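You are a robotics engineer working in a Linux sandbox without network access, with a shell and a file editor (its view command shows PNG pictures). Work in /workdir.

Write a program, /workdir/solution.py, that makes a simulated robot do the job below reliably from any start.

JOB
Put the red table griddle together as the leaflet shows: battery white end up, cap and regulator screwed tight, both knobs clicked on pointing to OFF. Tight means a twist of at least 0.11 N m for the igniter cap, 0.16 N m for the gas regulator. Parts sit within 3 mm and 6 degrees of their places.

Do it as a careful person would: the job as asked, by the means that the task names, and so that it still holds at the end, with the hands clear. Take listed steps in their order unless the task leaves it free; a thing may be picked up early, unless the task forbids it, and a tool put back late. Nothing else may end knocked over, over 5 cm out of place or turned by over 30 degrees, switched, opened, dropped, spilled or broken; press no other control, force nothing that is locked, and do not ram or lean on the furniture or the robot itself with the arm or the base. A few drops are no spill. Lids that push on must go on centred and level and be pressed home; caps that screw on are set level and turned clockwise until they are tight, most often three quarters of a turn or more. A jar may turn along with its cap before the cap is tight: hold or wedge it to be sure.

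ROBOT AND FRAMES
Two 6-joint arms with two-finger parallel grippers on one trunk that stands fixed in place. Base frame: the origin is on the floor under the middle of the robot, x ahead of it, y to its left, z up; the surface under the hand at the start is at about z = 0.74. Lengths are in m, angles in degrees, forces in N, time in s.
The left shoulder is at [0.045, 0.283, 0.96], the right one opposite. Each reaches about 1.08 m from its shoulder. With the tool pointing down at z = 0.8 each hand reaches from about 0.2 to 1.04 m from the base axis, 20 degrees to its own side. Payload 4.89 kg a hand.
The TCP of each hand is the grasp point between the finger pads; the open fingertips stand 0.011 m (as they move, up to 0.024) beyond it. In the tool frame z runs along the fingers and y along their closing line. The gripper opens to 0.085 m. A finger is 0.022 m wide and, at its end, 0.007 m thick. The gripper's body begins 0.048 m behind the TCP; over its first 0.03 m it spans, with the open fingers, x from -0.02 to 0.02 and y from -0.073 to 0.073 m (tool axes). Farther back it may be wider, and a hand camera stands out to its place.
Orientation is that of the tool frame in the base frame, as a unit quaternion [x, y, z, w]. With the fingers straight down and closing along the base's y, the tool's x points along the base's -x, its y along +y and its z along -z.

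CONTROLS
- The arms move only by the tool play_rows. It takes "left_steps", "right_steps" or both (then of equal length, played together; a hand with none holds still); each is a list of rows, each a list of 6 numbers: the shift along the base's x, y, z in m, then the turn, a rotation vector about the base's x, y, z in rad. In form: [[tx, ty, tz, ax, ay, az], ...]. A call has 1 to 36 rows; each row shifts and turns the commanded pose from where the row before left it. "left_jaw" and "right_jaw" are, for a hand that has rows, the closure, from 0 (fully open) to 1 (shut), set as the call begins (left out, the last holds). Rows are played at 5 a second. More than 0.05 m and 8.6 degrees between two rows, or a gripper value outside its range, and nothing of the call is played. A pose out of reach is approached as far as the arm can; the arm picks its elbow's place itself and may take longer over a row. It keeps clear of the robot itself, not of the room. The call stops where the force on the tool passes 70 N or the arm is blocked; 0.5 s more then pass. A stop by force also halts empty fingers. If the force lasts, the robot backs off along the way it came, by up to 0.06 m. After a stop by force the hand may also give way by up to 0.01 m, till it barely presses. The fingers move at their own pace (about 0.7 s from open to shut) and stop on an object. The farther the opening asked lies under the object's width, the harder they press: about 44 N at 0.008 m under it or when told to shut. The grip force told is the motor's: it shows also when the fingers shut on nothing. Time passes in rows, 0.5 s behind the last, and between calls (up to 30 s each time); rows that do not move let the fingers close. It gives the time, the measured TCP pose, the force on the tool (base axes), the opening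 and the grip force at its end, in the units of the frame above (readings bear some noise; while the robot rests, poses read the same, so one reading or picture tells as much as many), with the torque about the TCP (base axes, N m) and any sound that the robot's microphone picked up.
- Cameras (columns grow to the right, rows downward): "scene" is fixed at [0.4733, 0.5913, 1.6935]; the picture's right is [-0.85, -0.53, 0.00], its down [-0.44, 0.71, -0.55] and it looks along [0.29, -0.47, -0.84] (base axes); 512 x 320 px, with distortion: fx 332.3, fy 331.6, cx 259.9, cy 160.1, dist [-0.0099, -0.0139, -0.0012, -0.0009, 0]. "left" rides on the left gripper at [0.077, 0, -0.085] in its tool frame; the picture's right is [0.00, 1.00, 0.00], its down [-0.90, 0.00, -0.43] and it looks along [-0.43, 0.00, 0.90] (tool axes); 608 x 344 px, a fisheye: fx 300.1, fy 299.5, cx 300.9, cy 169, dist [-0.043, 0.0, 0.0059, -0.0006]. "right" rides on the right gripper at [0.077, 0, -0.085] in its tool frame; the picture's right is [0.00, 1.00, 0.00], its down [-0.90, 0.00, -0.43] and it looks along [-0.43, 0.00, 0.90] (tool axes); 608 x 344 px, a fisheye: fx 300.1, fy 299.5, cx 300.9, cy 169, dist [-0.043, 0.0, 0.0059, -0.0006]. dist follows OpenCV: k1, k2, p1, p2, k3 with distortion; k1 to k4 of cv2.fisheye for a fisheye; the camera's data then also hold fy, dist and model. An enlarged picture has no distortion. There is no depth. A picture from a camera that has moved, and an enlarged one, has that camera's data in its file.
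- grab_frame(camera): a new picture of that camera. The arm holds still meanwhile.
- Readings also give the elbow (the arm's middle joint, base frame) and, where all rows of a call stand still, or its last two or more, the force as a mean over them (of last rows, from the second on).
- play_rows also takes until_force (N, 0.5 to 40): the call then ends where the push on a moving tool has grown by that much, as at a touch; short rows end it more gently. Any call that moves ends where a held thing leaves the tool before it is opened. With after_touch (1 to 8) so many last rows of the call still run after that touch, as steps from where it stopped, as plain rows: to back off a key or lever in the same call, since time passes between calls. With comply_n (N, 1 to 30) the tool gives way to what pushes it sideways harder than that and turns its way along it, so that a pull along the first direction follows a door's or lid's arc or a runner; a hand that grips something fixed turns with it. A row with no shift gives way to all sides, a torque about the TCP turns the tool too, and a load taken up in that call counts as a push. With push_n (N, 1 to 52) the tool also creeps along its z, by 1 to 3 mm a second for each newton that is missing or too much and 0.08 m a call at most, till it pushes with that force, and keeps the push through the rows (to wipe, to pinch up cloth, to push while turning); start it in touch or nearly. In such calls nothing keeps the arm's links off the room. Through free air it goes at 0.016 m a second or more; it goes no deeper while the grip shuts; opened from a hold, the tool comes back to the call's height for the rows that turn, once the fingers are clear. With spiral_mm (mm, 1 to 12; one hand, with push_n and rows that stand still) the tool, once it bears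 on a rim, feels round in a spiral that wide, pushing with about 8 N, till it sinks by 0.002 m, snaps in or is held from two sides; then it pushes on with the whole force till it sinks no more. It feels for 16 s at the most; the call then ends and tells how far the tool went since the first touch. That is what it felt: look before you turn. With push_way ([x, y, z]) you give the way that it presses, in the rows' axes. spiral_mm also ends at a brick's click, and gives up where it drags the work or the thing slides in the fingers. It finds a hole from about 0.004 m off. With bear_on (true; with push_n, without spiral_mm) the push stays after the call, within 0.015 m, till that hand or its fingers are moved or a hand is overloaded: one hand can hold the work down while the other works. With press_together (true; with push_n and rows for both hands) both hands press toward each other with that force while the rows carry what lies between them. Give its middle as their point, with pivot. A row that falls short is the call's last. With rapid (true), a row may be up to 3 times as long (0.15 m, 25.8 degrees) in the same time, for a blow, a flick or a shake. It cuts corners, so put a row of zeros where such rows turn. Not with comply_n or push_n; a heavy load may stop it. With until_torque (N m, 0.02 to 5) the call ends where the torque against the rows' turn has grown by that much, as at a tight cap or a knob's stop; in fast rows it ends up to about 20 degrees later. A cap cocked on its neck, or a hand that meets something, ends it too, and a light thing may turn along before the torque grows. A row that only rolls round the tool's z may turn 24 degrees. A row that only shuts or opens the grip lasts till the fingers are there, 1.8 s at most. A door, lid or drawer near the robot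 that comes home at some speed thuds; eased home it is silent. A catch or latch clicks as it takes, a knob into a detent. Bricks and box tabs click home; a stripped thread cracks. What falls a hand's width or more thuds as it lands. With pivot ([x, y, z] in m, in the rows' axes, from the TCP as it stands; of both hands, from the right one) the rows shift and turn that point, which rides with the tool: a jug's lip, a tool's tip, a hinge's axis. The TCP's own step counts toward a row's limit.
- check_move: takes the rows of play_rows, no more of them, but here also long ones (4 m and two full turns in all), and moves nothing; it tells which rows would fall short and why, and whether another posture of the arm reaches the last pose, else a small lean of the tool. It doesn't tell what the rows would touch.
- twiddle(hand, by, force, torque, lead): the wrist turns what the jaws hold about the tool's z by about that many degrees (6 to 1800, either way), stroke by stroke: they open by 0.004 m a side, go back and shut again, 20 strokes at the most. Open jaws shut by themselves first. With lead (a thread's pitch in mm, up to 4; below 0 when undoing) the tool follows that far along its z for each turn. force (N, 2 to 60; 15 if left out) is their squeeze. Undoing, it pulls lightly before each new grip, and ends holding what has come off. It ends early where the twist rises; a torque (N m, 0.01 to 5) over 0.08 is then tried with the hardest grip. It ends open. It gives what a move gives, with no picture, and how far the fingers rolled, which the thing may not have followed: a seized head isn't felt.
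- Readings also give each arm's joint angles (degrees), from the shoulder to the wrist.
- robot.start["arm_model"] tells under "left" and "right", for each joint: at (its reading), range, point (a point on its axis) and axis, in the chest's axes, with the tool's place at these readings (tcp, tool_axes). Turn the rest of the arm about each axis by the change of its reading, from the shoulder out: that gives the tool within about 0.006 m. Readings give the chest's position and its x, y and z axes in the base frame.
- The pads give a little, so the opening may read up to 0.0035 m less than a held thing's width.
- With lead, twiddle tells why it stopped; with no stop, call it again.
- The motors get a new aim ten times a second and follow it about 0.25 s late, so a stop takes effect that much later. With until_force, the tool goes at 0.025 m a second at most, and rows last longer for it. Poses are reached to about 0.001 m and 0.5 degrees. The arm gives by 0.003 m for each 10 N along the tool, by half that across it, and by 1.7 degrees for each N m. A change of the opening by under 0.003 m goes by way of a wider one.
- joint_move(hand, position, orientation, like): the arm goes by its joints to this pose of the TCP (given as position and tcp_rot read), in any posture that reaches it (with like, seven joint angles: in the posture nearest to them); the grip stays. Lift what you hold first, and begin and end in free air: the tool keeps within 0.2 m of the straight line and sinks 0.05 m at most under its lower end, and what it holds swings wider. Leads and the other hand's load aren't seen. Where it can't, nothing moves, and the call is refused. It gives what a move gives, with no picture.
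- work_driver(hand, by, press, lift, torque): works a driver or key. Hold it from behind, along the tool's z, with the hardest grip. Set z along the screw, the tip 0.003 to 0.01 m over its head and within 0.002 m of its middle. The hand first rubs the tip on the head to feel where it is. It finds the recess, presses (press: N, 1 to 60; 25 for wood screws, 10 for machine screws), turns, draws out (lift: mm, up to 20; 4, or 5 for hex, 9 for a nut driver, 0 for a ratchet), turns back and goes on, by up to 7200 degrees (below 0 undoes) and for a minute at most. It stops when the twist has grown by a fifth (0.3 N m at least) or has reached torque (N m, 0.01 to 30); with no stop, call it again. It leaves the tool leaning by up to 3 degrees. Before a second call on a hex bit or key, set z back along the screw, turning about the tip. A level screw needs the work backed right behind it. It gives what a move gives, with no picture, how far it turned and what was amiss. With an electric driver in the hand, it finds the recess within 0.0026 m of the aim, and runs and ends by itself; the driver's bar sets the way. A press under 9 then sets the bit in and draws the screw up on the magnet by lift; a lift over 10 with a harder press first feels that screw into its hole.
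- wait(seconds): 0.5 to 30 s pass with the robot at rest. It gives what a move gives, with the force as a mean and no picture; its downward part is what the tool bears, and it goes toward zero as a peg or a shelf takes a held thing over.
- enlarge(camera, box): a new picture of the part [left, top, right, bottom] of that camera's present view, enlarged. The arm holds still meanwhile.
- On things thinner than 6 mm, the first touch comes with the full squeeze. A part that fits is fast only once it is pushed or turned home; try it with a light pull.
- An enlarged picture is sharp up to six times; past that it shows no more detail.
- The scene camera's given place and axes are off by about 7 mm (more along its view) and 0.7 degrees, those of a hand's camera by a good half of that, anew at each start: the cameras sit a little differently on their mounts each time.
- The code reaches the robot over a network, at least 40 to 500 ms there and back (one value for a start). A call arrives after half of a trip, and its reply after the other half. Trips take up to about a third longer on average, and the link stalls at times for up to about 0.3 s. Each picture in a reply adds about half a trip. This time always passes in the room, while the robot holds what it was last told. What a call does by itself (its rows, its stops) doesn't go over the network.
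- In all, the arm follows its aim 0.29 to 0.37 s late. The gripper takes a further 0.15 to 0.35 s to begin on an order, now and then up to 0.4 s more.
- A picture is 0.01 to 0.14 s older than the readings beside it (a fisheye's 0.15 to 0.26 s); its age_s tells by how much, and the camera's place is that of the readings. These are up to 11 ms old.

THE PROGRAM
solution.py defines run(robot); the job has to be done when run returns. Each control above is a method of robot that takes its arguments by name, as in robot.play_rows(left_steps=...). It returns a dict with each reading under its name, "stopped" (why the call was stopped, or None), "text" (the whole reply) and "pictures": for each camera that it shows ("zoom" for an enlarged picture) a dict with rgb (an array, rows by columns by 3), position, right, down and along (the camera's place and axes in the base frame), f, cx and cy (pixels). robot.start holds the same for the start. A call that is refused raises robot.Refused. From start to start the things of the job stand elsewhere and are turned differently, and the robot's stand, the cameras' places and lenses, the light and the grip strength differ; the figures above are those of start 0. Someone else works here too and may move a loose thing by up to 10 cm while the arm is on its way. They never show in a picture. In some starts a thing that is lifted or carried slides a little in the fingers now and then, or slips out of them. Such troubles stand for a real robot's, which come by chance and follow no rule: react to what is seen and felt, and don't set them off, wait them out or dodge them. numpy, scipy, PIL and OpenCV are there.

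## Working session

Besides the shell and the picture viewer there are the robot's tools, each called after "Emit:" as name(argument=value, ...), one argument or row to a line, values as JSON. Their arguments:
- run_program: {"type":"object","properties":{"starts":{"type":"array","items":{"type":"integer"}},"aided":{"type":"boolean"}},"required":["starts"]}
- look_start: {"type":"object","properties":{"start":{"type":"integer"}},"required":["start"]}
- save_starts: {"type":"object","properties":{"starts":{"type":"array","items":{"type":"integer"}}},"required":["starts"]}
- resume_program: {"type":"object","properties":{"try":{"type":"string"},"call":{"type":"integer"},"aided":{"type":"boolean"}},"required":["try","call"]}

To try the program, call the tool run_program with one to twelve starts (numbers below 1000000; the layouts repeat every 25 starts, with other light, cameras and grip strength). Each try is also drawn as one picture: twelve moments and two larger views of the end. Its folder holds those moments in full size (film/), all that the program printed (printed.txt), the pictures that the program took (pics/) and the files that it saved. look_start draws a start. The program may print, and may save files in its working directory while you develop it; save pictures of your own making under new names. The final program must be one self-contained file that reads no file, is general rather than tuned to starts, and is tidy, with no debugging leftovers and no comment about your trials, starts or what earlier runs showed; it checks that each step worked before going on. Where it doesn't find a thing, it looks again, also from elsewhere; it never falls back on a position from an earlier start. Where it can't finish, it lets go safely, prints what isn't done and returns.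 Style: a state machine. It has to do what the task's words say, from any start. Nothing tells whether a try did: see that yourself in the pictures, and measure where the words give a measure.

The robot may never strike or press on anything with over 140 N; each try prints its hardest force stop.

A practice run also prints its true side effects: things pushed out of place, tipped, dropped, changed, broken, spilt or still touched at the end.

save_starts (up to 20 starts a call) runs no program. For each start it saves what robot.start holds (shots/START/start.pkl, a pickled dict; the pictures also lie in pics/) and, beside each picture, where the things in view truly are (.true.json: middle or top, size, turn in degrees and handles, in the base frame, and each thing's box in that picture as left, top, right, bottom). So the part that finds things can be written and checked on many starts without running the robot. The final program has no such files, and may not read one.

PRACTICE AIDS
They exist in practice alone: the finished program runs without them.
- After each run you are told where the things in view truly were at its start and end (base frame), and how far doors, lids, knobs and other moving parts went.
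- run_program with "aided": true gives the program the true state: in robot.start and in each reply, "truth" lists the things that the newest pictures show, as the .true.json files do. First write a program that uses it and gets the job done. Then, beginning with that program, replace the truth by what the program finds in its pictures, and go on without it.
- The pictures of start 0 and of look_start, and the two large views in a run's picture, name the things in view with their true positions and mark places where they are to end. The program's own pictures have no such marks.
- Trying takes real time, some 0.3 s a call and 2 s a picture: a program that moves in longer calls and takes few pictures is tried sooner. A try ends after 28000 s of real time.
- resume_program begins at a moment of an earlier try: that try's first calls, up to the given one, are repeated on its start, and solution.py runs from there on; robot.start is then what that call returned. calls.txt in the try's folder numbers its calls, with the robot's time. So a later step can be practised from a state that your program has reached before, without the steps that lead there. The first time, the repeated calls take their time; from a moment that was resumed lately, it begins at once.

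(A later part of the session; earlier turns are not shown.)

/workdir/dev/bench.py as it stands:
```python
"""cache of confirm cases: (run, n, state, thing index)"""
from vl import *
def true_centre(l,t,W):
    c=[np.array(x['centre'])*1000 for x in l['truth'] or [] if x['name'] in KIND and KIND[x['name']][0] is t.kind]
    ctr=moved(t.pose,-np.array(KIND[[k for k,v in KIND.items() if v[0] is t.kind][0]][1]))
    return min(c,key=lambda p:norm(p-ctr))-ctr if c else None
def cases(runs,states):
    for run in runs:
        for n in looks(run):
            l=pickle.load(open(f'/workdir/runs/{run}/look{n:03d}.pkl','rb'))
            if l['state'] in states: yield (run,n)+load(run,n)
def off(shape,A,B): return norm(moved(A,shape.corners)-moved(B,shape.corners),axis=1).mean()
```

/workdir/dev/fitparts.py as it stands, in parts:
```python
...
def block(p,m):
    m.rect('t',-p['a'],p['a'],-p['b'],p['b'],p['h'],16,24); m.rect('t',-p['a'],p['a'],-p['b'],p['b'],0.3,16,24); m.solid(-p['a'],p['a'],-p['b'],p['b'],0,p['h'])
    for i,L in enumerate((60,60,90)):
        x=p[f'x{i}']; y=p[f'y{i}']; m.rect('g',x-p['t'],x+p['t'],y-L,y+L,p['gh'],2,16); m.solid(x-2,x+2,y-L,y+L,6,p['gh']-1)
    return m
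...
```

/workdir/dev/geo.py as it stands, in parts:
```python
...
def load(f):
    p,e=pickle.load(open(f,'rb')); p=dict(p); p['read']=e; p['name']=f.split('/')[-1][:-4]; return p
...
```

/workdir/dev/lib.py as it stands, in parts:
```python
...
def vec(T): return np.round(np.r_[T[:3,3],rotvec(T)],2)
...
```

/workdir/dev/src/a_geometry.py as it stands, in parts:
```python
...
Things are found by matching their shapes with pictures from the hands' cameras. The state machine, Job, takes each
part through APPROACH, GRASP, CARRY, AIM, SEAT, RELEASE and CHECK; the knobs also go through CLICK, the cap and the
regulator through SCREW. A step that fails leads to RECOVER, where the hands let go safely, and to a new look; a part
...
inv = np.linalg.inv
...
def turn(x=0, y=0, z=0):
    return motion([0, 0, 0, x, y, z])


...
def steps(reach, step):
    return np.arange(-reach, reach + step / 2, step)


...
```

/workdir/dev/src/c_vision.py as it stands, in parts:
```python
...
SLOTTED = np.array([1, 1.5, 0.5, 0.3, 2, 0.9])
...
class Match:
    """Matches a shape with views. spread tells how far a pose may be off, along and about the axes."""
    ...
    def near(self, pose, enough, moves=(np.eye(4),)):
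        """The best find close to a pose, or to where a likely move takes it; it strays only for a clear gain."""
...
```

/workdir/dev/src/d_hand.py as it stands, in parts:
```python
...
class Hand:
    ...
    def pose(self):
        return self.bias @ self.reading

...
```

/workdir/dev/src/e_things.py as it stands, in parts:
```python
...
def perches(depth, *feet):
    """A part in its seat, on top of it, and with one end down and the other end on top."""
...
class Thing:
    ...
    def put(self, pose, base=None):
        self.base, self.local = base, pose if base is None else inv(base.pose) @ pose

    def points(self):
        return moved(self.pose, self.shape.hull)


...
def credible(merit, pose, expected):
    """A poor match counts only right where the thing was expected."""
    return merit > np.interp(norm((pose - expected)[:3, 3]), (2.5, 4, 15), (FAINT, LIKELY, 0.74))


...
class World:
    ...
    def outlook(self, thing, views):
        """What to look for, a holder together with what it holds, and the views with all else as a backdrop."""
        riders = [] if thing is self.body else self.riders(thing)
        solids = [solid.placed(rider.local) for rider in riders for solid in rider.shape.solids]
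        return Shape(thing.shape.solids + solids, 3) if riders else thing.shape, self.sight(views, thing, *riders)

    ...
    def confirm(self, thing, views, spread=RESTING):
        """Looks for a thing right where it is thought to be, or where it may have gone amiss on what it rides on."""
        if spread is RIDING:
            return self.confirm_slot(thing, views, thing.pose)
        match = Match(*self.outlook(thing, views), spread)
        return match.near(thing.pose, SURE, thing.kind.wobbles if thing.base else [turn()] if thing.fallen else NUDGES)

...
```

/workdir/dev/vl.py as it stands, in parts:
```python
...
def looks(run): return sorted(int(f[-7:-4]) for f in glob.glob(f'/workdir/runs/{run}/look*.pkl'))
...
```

```bash
cd /workdir/dev; sed -n 331,700p src/g_job.py; cat t27.py; cat t19.py; cat vl.py
```

```text
            raise Trouble(f'the fingers met something on their way to the {part.kind.name}')
        merit, pose = self.world.confirm(part, [hand.look()], RIDING if part.base else RESTING)
        unseen = merit < (FAINT / 2 if self.sled else FAINT) and part.attempts < 4
        if unseen or merit > LIKELY and norm((pose - part.pose)[:2, 3]) > 7:
            raise Trouble(f'the {part.kind.name} is not between the fingers')
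        hand.settle(tool, 1.3)
        if pick.hold.flat:
            hand.move(tool @ shift(z=12), step=2, until_force=3)
        hand.set_jaws(0)
        self.feel_hold()
        self.search = Search()
        if self.sled:
            return State.SLIDE
        if self.plan.purpose is Purpose.BRACE:
            return State.JOIN
        self.take(hand, pick)
        hand.pair(self.helper)
        self.taken_from = pick.pose if part.shape.lowest(pick.pose) < TABLE_TOP + 10 else None
        return State.CARRY

    def join(self):
        """While one hand keeps its hold, the other comes over the part's far side."""
        self.helper, self.plan = self.hand, self.plan.then
        self.hand = self.plan.pick.hand
        self.look_from_above(110, 0)
        self.plan.pick.pose = self.part.pose
        return State.GRASP

    def take(self, hand, stance):
        """Notes the part as held. The pads centre it and, unless the other hand has it too, turn it to their faces."""
        off = inv(hand.pose) @ stance.tool
        if self.helper:
            self.part.put(shift(*-off[1, 3] * hand.pose[:3, 1]) @ stance.pose, hand)
        else:
            self.part.put(hand.pose @ shift(off[0, 3], 0, off[2, 3]) @ inv(stance.hold.tool), hand)

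    def slide(self):
        hand, sled, start = self.hand, self.sled, self.hand.pose
        hand.move(shift(*self.way) @ start, step=5, until_force=35)
        self.world.push(sled, (hand.pose - start)[:2, 3])
        self.let_go()
        self.refind(sled, [hand.look()])
        return State.CHOOSE

    def drag(self):
        """Presses the shut fingers on a sheet and draws it along to where it can be taken."""
        hand, part, plan = self.hand, self.part, self.plan
        tool, way = plan.pick.tool, (moved(plan.put.pose, part.shape.centre) - part.centre) * [1, 1, 0]
        hand.go(hand.drawn_in(raised(tool, hand.pose[2, 3] - tool[2, 3])), opening=0)
        hand.move(raised(tool, 8), step=5, until_force=4)
        if not hand.stopped:
            hand.move(raised(tool, -14), step=2, until_force=3)
        hand.bear_down(5, rows_between(hand.pose, shift(*way) @ hand.pose, 4))
        part.put(plan.put.pose)
        self.focus, self.search = part.centre, Search([(FAINT, tool[:3, 3])])
        self.back_off()
        return State.LOOK_AROUND

    # ---- putting it in its place

    def goal_tool(self):
        """The tool's pose with the part at its goal."""
        goal = self.plan.put.pose
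        if self.plan.purpose is Purpose.SEAT:
            seats = self.world.seat(self.part) @ np.array(self.part.kind.same)
            goal = seats[norm(seats - goal, axis=1)[:, :3].sum(1).argmin()]
        return goal @ inv(self.part.local)

    def carry(self):
        over = {Purpose.SEAT: self.part.kind.entry + 15, Purpose.STAGE: 15, Purpose.PASS: 0}
        self.travel(raised(self.goal_tool(), over[self.plan.purpose]))
        self.feel_hold()
        return State.AIM

    def aim(self):
        """Measures how the part sits in the fingers and, in the same picture, where its seat is."""
        hand, part, world, views = self.hand, self.part, self.world, [self.hand.look()]
        if self.helper:     # the plate hides its seat, so the pictures only correct the hands' readings
            self.helper.look()
            return State.SEAT
        if self.plan.purpose is Purpose.SEAT:
            self.refind(world.body, views)
        merit, pose = world.confirm_held(part, views)
        if merit < FAINT:
            raise Trouble(f'the {part.kind.name} is not made out in the fingers')
        part.put(pointed(part.kind, pose, views), hand)
        if self.plan.purpose is Purpose.PASS:
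            return State.HAND_OVER
        shape, tool = hand_shape(self.plan.put.hold.width), raised(self.goal_tool(), part.kind.rest)
        if self.plan.purpose is Purpose.SEAT and world.gap(shape, tool, part) < -2.5:
            raise Trouble(f'the {part.kind.name} has slid too far in the fingers')
        return State.SEAT

    def hand_over(self):
        """The other hand comes from its side and grips the part; only then does this one let go."""
        giver, plan = self.hand, self.plan
        take = replace(plan.then.pick, pose=self.part.pose @ inv(plan.put.pose) @ plan.then.pick.pose)
        taker, ready = take.hand, take.tool @ shift(z=-80)
        taker.go(ready, opening=take.hold.width + take.spare)
        if taker.move(take.tool, step=5, until_force=5):
            taker.settle(take.tool, 1.3)
            taker.set_jaws(0)
        if not taker.holds(take.hold.width):
            taker.set_jaws(take.hold.width + take.spare)
            taker.go(ready, taker.home, step=25)
            giver.set_jaws(0)
            raise Trouble(f'the {taker.side} hand did not get hold of the {self.part.kind.name}')
        giver.set_jaws(plan.put.hold.width + plan.put.spare)
        self.take(taker, take)
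        self.plan, self.taken_from = plan.then, None
        try:
            giver.go(giver.pose @ shift(z=-80), giver.home, step=25)
        finally:
            self.hand = taker
        return State.CARRY

    def seat(self):
        """Lowers the part onto its seat or the table; where it bears too high, it feels round for the way in."""
        hand, kind, goal = self.hand, self.part.kind, self.goal_tool()
        seating = self.plan.purpose is Purpose.SEAT
        entry, rest, slop = (kind.entry, kind.rest, kind.slop) if seating else (2, 0, 6)
        hand.go(raised(goal, max(hand.pose[2, 3] - goal[2, 3], entry + 4)), step=25)
        if hand.move(raised(goal, entry + 3), step=5, until_force=6):
            hand.settle(raised(goal, entry + 3), 0.45 if seating else 3)
            hand.move(raised(goal, rest - (0 if seating and kind is BATTERY else 3)), step=2, until_force=kind.touch)
            self.feel_hold()
            if seating and kind.spiral:
                self.feel_round(goal)
            elif seating and hand.height_over(goal) > rest + slop:
                hand.bear_down(8, spiral_mm=3)
        self.feel_hold()
        if hand.height_over(goal) > rest + slop and not self.clicked():
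            return State.RETRY
        return State.CLICK if seating and kind.clicks else State.RELEASE

    def feel_round(self, goal):
        """Bears lightly in a widening spiral till the part sinks in. A sheet also shifts off an end that bears."""
        hand, part, kind = self.hand, self.part, self.part.kind
        spiral = [(0.15 + i / 42) * (i > 0) * moved(turn(z=30 * i), (1, 0, 0)) * np.r_[kind.spiral, 0]
                  for i in range(37)]
        for ways in np.split(np.diff(moved(turn(z=heading(goal)), spiral), axis=0), 9):
            height, along = hand.height_over(goal), part.pose[:3, 1]
            if height < kind.slop:
                break
            leverage = hand.leverage(self.world.seat(part)[:3, 3] + 21 * UP) @ along
            ways -= 0.22 * np.sign(leverage) * along * (kind.sheet and abs(leverage) > 60)
            hand.bear_down(kind.touch, np.c_[ways / 1000, 0 * ways].tolist() + [STILL] * 2)
            self.feel_hold()
            if hand.height_over(goal) < height - 2:
                hand.move(raised(hand.pose, -3 - hand.height_over(goal)), step=2, until_force=kind.touch)

    def clicked(self):
        return self.sounds[-1:] == ['snap']

    def click(self):
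        """Pushes a little harder each time, till the part is heard to click on; keeps pushing, as a pull loosens it."""
        for push in (8, 12, 16):
            if not self.clicked():
                self.hand.bear_down(push)
        self.hand.move(raised(self.hand.pose, -2.5))
        return State.RELEASE if self.clicked() else State.RETRY

    def retry(self):
        """Lifts a part that has not gone home, to aim anew."""
        hand, kind = self.hand, self.part.kind
        hand.go(raised(hand.pose, max(10, self.goal_tool()[2, 3] + kind.entry + 15 - hand.pose[2, 3])), step=10)
        self.feel_hold()
        self.tries += 1
        if self.tries > 3:
            raise Trouble(f'the {kind.name} does not go home')
        return State.AIM

    def let_go(self):
        """Opens the fingers a little and rises to where the camera sees the part."""
        hand = self.hand
        hand.set_jaws(hand.opening + 10)
        clear = self.part.points()[:, 2].max() + 30 - hand.pose[2, 3]
        hand.go(withdrawn(hand.pose, max(clear, 10)), step=12)
        hand.go(raised(hand.pose, 28), opening=60)

    def release(self):
        part, world, self.focus = self.part, self.world, self.part.centre
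        if self.plan.purpose is Purpose.STAGE:
            world.place(part, self.plan.put.pose)
            self.let_go()
            return State.CHOOSE
        part.put(world.seat(part), world.body)
        if part.kind.lead:
            return State.SCREW
        self.dismiss()
        self.let_go()
        return State.CHECK

    def straddle(self):
        """Brings the open fingers upright round a part that sits on its thread; gives that stance."""
        part, hold = self.part, self.part.kind.plain_holds[0]
        poses = raised(part.pose, part.kind.rest) @ np.array(ROUND)
        options = [stance for hand in self.hands.values() for stance in stances(hand, hold, poses, lift=False)]
        if not options:
            raise Trouble(f'no hand reaches the {part.kind.name} from above')
        stance = min(options, key=lambda stance: (stance.hand is not self.hand,
                                                  abs(heading(stance.tool) - heading(self.plan.put.tool))))
        hand = stance.hand
        self.use(hand)
        if norm((stance.tool - hand.pose)[:3, 3]) > 25:
            self.travel(raised(stance.tool, 70), hold.width + 10)
        hand.set_jaws(hold.width + 10)
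        hand.go(stance.tool, step=10)
        hand.settle(stance.tool, 0.7)
        return stance

    def screw(self):
        """Screws the part on till it is tight. One that binds early or never is not on its thread."""
        hand, part, kind = self.straddle().hand, self.part, self.part.kind
        for _ in range(3):
            part.rolled += hand.screw(1080, torque=kind.twist, lead=kind.lead)
            tight = 'torque asked for' in hand.text
            if tight or part.rolled > 2500:
                break
        self.let_go()
        if tight and part.rolled > 540:
            return State.CHECK
        return State.UNSCREW

    def unscrew(self):
        """Takes the part off its thread, to set it anew."""
        part, stance = self.part, self.straddle()
        stance.hand.screw(-1800, lead=-part.kind.lead)
        part.rolled, self.taken_from = 0.0, None
        part.put(stance.pose)
        if not stance.hand.holds(stance.hold.width):
            raise Trouble(f'the {part.kind.name} does not come off its thread')
        stance.hand.set_jaws(0)
        self.take(stance.hand, replace(stance, pose=stance.hand.pose @ inv(stance.hold.tool)))
        return State.RETRY

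    def measure(self, views, spread):
        """Where the part is seen near its seat, or None."""
        self.refind(self.world.body, views)
        merit, pose = self.world.confirm(self.part, views, spread)
        return pointed(self.part.kind, pose, views) if merit > LIKELY else None

    def accept(self, pose):
        """Tells whether the part sits in its place. A knob is done only if it was not heard to come loose."""
        part = self.part
        sits = pose is not None and self.world.sits(part, pose)
        part.done = sits and (self.clicked() or not part.kind.clicks)
        if sits and part.kind.clicks:
            self.sounds.clear()
        return sits

    def check(self):
        """Looks whether the part sits in its place; at a sheet, from the side."""
        hand, part = self.hand, self.part
        if part.kind.sheet:
            sides = [about(part.centre + 26 * UP, np.r_[0, 0, 0, lean * part.pose[:3, 1]]) @ hand.pose
                     for lean in (-25, 25)]
            hand.go(hand.drawn_in(min(sides, key=lambda pose: norm(pose[:3, 3] - hand.shoulder))), opening=85)
        views = self.body_views(-70) if part.kind.heavy else [hand.look()]
        return State.CHOOSE if self.accept(self.measure(views, RIDING)) else State.INSPECT

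    def inspect(self):
        """Looks at a doubtful part from three sides."""
        part, self.focus = self.part, self.part.centre
        pose = self.measure(self.gaze_at(part.centre), TUMBLED)
        if self.accept(pose):
            return State.CHOOSE
        if part.kind.lead and pose is not None and misfit(part.kind, pose, part.pose)[0] < 12:
            return State.UNSCREW
        part.put(pose)
        if part.kind.clicks:
            self.sounds.clear()
        if pose is not None and self.world.possible(part, pose):
            return State.CHOOSE
        raise Trouble(f'the {part.kind.name} does not sit in its place')

    # ---- troubles and the end

    def resting_tool(self, part):
        """The tool's pose with the held part back where it was taken, or else on a free spot; None if there is none."""
        hand, shape = self.hand, hand_shape(round(self.hand.opening + 10))
        lowered = raised(part.pose, TABLE_TOP - min(part.shape.lowest(part.pose), shape.lowest(hand.pose)))
        spots = [shift(*spot - part.centre[:2]) @ lowered for spot in self.world.free_spots(part)]
        poses = [self.taken_from] + spots * (not part.kind.heavy)
        tools = (pose @ inv(part.local) for pose in poses if pose is not None)
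        return next((tool for tool in tools if hand.reaches(tool) and self.world.gap(shape, tool, part) > -2), None)

    def set_down(self):
        """Frees the hands; what they still hold is lowered till it bears."""
        for part in self.world.riders(self.hand):
            self.focus, lost = part.centre, 'left the tool' in self.hand.stopped
            hands = sorted({self.hand, self.helper or self.hand}, key=attrgetter('opening'))
            if lost or hands[0].opening < 1:
                part.put(None)
                if self.helper:
                    self.helper, self.hand = hands
                    self.dismiss()
                    if self.hand.opening > 1:
                        low = raised(self.hand.pose, TABLE_TOP + 45 - self.hand.pose[2, 3])
                        self.hand.move(low, step=3, until_force=5)
                continue
            hand, tool = self.hand, self.resting_tool(part)
            if tool is not None and norm((tool - hand.pose)[:3, 3]) > 5 and self.troubles < 22:
                self.travel(raised(tool, 25))
            hand.move(raised(hand.pose, TABLE_TOP - 5 - part.shape.lowest(part.pose)), step=3, until_force=7)
            self.focus = part.centre
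            part.put(part.pose)
        self.dismiss()
        self.back_off()

    def recover(self):
        self.search = Search([(FAINT, self.plan.pick.tool[:3, 3])] if self.plan else [])
        self.set_down()
        return State.LOOK_AROUND if self.world.surveyed else State.SURVEY

    def park(self):
        self.set_down()
        self.travel(self.hand.home)
        return State.DONE


def run(robot):
    Job(robot).run()
from vl import *
from vl import _R
from drops import crop
def get(run,ns,k):
    L=[load(run,n) for n in ns]; l,_,W,h,_=load(run,ns[-1],True); return W,W.parts[k],[x[1] for x in L]
if __name__=='__main__':
  W,p,views=get('029_start75',[54,56,58],7); print(W.table.round().tolist()); p.put(None)
  for slot in W.slots(p):
    m,T=W.confirm_slot(p,views,slot); M=Match(*W.outlook(p,views),RESTING)
    print(slot[:3,3].round(),round(m,2),vec(inv(slot)@T),M.shares(T[None],0).round(2),M.tally(T[None],0)[1].round(2),M.due,W.shown(views,p,slot))
  ims=[]
  for ns in ([60,62,64],[66,68,70],[72,74,76]):
    W,p,views=get('029_start75',ns,7); T=p.pose
    shape,vs=W.outlook(p,views); vs=[v.for_hunting(W.on_table) for v in vs]; M=Match(shape,vs,TUMBLED)
    print(p.centre.round(),M.judge(T)[0].round(2),M.shares(T[None],0).round(2),M.tally(T[None],0)[1].round(2),plain_face(shape,vs,T[None]))
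    for v in views:
        im,A=crop(v,p.centre,130,330); Mi=cv2.invertAffineTransform(A)
        for u in v.among([(W.body.shape,W.body.pose,1)]).edge_points(p.shape,T)[1][::3]: cv2.circle(im,tuple(((Mi@np.r_[u,1])*16).astype(int)),12,(255,0,255),-1,cv2.LINE_AA,4)
        ims.append(im)
  tile(ims,3,'/workdir/pics/v.png')
"""CHECK / OVERVIEW / JOIN confirms offline"""
from bench import *
import collections
S=collections.defaultdict(list)
for run in sys.argv[1:]:
    L=[(n,pickle.load(open(f'/workdir/runs/{run}/look{n:03d}.pkl','rb'))['state']) for n in looks(run)]
    for i,(n,st) in enumerate(L):
        if st not in('CHECK','OVERVIEW','JOIN') or i and L[i-1][1]==st and n-L[i-1][0]<=2: continue
        ns=[n]+([L[i+1][0]] if i+1<len(L) and L[i+1][1]==st and L[i+1][0]-n<=2 else [])
        X=[load(run,k) for k in ns]; l,v,W,h,p=X[-1]; views=[x[1] for x in X]
        if st=='JOIN':
            out=[]
            for mv in ([turn()],NUDGES):
                m,T=Match(*W.outlook(p,views),RESTING).near(p.pose,SURE,mv); out.append(f'{m:.2f} {vec(inv(p.pose)@T)[[0,1,2,5]].round(1)}')
            print(run,n,'JOIN',*out,flush=True); continue
        m0,_=Match(*W.outlook(W.body,views),RESTING).near(W.body.pose,SURE)
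        m,T=W.confirm(W.body,views); S[st,'body'].append(m); S[st,'body0'].append(m0)
        if norm((T-_)[:3,3])>1: print(run,n,st,'body',f'{m0:.2f} {m:.2f}',vec(inv(_)@T).round(1))
        W.body.put(T)
        for t in [p] if st=='CHECK' else [t for t in W.riders(W.body) if not t.kind.clicks and not t.kind.lead and W.shown(views,t,t.pose)>1]:
            m,T=W.confirm(t,views,RIDING); T=pointed(t.kind,T,views); a,b=misfit(t.kind,T,W.seat(t)); S[st,t.kind.name].append(m)
            if m<.66 or a>2 or b>4: print(run,n,st,t.kind.name,f'{m:.2f} {a:.1f} {b:.1f}',vec(inv(W.seat(t))@T).round(1),flush=True)
print(' | '.join(f"{a[:4]} {b} {len(x)} {np.median(x):.2f}/{min(x):.2f}" for (a,b),x in sorted(S.items())))
"""vl.py run n [n ...] [-raw] [-s scale] : montage of looks with the model after the state drawn"""
from lib import *
import sys
class _R: start=pickle.load(open('/workdir/shots/0/start.pkl','rb'))
def world_of(d):
    W=World(); H={h:Hand(_R,h,[]) for h in('left','right')}
    for h,x in d['hands'].items(): vars(H[h]).update(x)
    ref=lambda b: None if b is None else H[b] if isinstance(b,str) else W.things[b]
    for t,x in zip(W.things,d['things']): vars(t).update(x,base=ref(x['base']))
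    W.table=d['table']; W.clutter=d.get('clutter',W.clutter); W.surveyed=d.get('surveyed',False); return W,H,ref(d['part'])
def load(run,n,after=False):
    l=pickle.load(open(f'/workdir/runs/{run}/look{n:03d}.pkl','rb')); pic=dict(l['pic']); pic['rgb']=cv2.imdecode(pic['rgb'],1)
    W,H,part=world_of(l['after' if after else 'job']); h=H[l['hand']]
    v=View(pic,h.mount,h.tint); v=v.among([(hand_shape(l['job']['hands'][l['hand']]['opening'],False),v.tool,0.7)])
    return l,v,W,h,part
def looks(run): return sorted(int(f[-7:-4]) for f in glob.glob(f'/workdir/runs/{run}/look*.pkl'))
def tile(ims,cols,out):
    h=max(i.shape[0] for i in ims); w=max(i.shape[1] for i in ims); rows=(len(ims)+cols-1)//cols
    M=np.zeros((h*rows,w*cols,3),np.uint8)
    for k,i in enumerate(ims): M[k//cols*h:k//cols*h+i.shape[0],k%cols*w:k%cols*w+i.shape[1]]=i
    cv2.imwrite(out,M)
if __name__=='__main__':
    a=sys.argv[1:]; raw='-raw' in a; a=[x for x in a if x!='-raw']; S=None
    if '-s' in a: i=a.index('-s'); S=float(a[i+1]); del a[i:i+2]
    ims=[]; run=None; items=[]
    for x in a:
        if '_' in x: run=x
        else: items.append((run,int(x)))
    for run,n in items:
        l,v,W,h,part=load(run,n,True)
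        its=[] if raw else [(t.shape,t.pose if t.base is not h else v.tool@t.local) for t in W.known()]
        cols=1 if len(items)==1 else 2 if len(items) in(2,4) else 3 if len(items)<10 else 4
        s=S or min(1500/cols,900)/v.size[0]; im=None
        base=draw(v,[],s,1.3)[::-1,::-1].copy()
        for sh,T in its:
            vv=v.among([(a_,b_,0.5) for a_,b_ in its if b_ is not T])
            P,uv,nn=vv.edge_points(sh,T)
            if not len(P): continue
            o,g=vv.nearest_edges(uv,nn,2)
            for u,oo,gg in list(zip(uv,o,g))[::2]: cv2.circle(base,tuple((((u+.5)*s-.5)*16).astype(int)),12,(255,0,255) if gg<2.4 else (0,255,0) if abs(oo)<1 else (255,255,0),-1,cv2.LINE_AA,4)
        im=base[::-1,::-1].copy(); cv2.putText(im,f"{run} {n} {l['state']}",(5,15),0,.5,(0,255,255),1); ims.append(im)
    tile(ims,cols,'/workdir/pics/v.png')
```

```bash
cd /workdir/dev; ls ../runs | tail -40 | tr '\n' ' '; grep -n "BLOCK_SHAPE\|def guard_shape" -A4 src/b_shapes.py; cat lib.py | head -30; cat > t28.py <<'E'
"""APPROACH/GRASP confirms of guards in the block"""
from bench import *
import collections
from multiprocessing import Pool
def one(run):
    out=[]
    for n in looks(run):
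        l=pickle.load(open(f'/workdir/runs/{run}/look{n:03d}.pkl','rb'))
        if l['state'] not in('APPROACH',): continue
        l,v,W,h,p=load(run,n)
        if not p.kind.sheet or p.base is not W.block: continue
        m,T=W.confirm(W.block,[v]); W.block.put(T); row=[]
        L=p.shape.points[:,1].max()*2
        for wob in (p.kind.wobbles,[turn(y=lean)@perch for lean in steps(10,1) for perch in perches(21.3,(0,L/2))],[turn(y=lean) for lean in steps(10,1)],[turn(y=lean) for lean in steps(6,1)]):
            M=Match(*W.outlook(p,[v]),SLOTTED,p.pose[:3,:3]); mm,TT=M.near(p.pose,0,wob)
            row.append((mm,credible(mm,TT,p.pose),vec(inv(p.pose)@TT)))
        out.append((run,n,m,row))
    return out
if __name__=='__main__':
    with Pool(6) as P: R=sum(P.map(one,sys.argv[1:]),[])
    for run,n,m,row in R:
        if not all(c for _,c,_ in row) or min(mm for mm,_,_ in row)<.6: print(run,n,f'{m:.2f}',*[f'| {mm:.2f} {int(c)} {d[[0,2,4]].round(0)}' for mm,c,d in row])
    print(len(R),[sum(not r[3][k][1] for r in R) for k in range(4)],[np.percentile([r[3][k][0] for r in R],[0,5,50]).round(2) for k in range(4)])
E
nproc; OMP_NUM_THREADS=1 timeout 550 python t28.py $(ls ../runs | grep '^03[02]_')
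```

```text
025_start4 025_start5 025_start8 025_start9 026_start50 026_start51 026_start52 026_start53 026_start55 026_start58 026_start59 026_start61 027_start51 027_start54 027_start57 027_start61 028_start75 028_start77 028_start78 028_start80 029_start75 029_start77 029_start78 029_start80 030_start76 030_start79 030_start82 030_start85 031_start81 031_start83 031_start84 031_start86 032_start100 032_start101 032_start102 032_start104 032_start106 032_start107 032_start109 032_start111 32:def guard_shape(length):
33-    return Shape([box((-1.5, 1.5), (-length / 2, length / 2), (0, 52), SHINY)])
34-
35-
36-def plate_shape():
--
73:BLOCK_SHAPE = Shape([box((-55, 55), (-100, 100), (0, 20), WOOD, bores=[
74-    box((x - 2.3, x + 2.3), (-half, half), (6, 20)) for x, half in ((-40, 61), (0, 61), (40, 91))])], 3)
75-
76-
77-# ---------------------------------------------------------------- the hand
import glob,pickle,json,time
from mont import mont
for _f in sorted(glob.glob('/workdir/dev/src/[a-h]_*.py')): exec(compile(open(_f).read(),_f,'exec'))
def data(s): return pickle.load(open(f'/workdir/runs/012_start{s}/data.pkl','rb'))
def get(s,name,h): return [d for d in data(s) if d['name']==name and d['hand']==h][0]
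def draw(view,items,S=1.5,gain=1.4,sees=True):
    im=cv2.resize(np.clip(view.rgb[...,::-1]*gain,0,255).astype(np.uint8),None,fx=S,fy=S,interpolation=cv2.INTER_CUBIC)
    for shape,pose in items:
        if sees:
            P,uv,n=view.edge_points(shape,pose)
            if not len(P): continue
            o,g=view.nearest_edges(uv,n,2)
        else:
            uv=view.project(moved(pose,shape.points[shape.outline(pose,view.eye)])); o=g=np.zeros(len(uv))
        for u,oo,gg in zip(uv,o,g):
            if np.abs(u).max()<2000: cv2.circle(im,tuple((((u+.5)*S-.5)*16).astype(int)),14,(255,0,255) if gg<2.4 else (0,255,0) if abs(oo)<1 else (255,255,0),-1,cv2.LINE_AA,4)
    return im[::-1,::-1].copy()
def vec(T): return np.round(np.r_[T[:3,3],rotvec(T)],2)
np.set_printoptions(suppress=True,linewidth=200)
KIND={'table griddle body':(BODY,(12,0,-41)),'burner tube':(BURNER,(0,0,-9)),'igniter battery':(BATTERY,(0,0,-25)),'short wind guard':(SHORT_GUARD,(0,0,-26)),'long wind guard':(LONG_GUARD,(0,0,-26)),'drip cup':(CUP,(0,0,-20)),'small cooking plate':(PLATE,(-11,0,-19)),'control knob':(KNOB,(0,0,-10)),'igniter cap':(CAP,(0,0,-10)),'gas regulator':(REGULATOR,(0,0,-25)),'battery holder':(HOLDER,(0,0,-10)),'guard block':(BLOCK,(0,0,-10))}
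def truth_things(truth):
    return [(t['name'],KIND[t['name']][0].shape,shift(*np.array(t['centre'])*1000)@turn(z=t['yaw']+90)@shift(*KIND[t['name']][1])) for t in truth if t['name'] in KIND]
def refmount(s,h):
    x=pickle.load(open('/workdir/dev/ba3.pkl','rb'))[1][s,h]; return CAMERA@motion(np.r_[x[:3],np.degrees(x[3:6]*1e-3)])
def refview(s,n,h):
    d=get(s,n,h); v=View(d['pic'],refmount(s,h)); v.hiders=[(hand_shape(d['read'][h+'_gripper_width']*1000,False),v.tool,1.5)]; return v,d
2
032_start102 179 0.67 | 0.76 1 [-2. 21. -4.] | 0.76 1 [-2. 21. -4.] | 0.74 1 [ 0. -0. -8.] | 0.59 1 [ 0. -0. -5.]
032_start102 197 0.81 | 0.73 0 [-2. 21. -4.] | 0.73 0 [-2. 21. -4.] | 0.74 1 [ 0.  0. -8.] | 0.55 1 [ 0. -0. -4.]
032_start102 239 0.85 | 0.74 0 [-2. 21. -4.] | 0.74 0 [-2. 21. -4.] | 0.76 1 [ 0.  0. -7.] | 0.75 1 [ 0.  0. -7.]
032_start106 181 0.89 | 0.60 0 [-1. 21. -4.] | 0.60 0 [-1. 21. -4.] | 0.77 1 [ 0. -0. -7.] | 0.77 1 [ 0.  0. -7.]
032_start111 175 0.67 | 0.65 0 [-1. 11. -7.] | 0.80 1 [ 0. -0. -8.] | 0.80 1 [ 0. -0. -8.] | 0.80 1 [ 0.  0. -8.]
50 [4, 3, 0, 0] [array([0.6 , 0.71, 0.97]), array([0.6 , 0.74, 0.97]), array([0.73, 0.75, 0.97]), array([0.55, 0.66, 0.97])]
```

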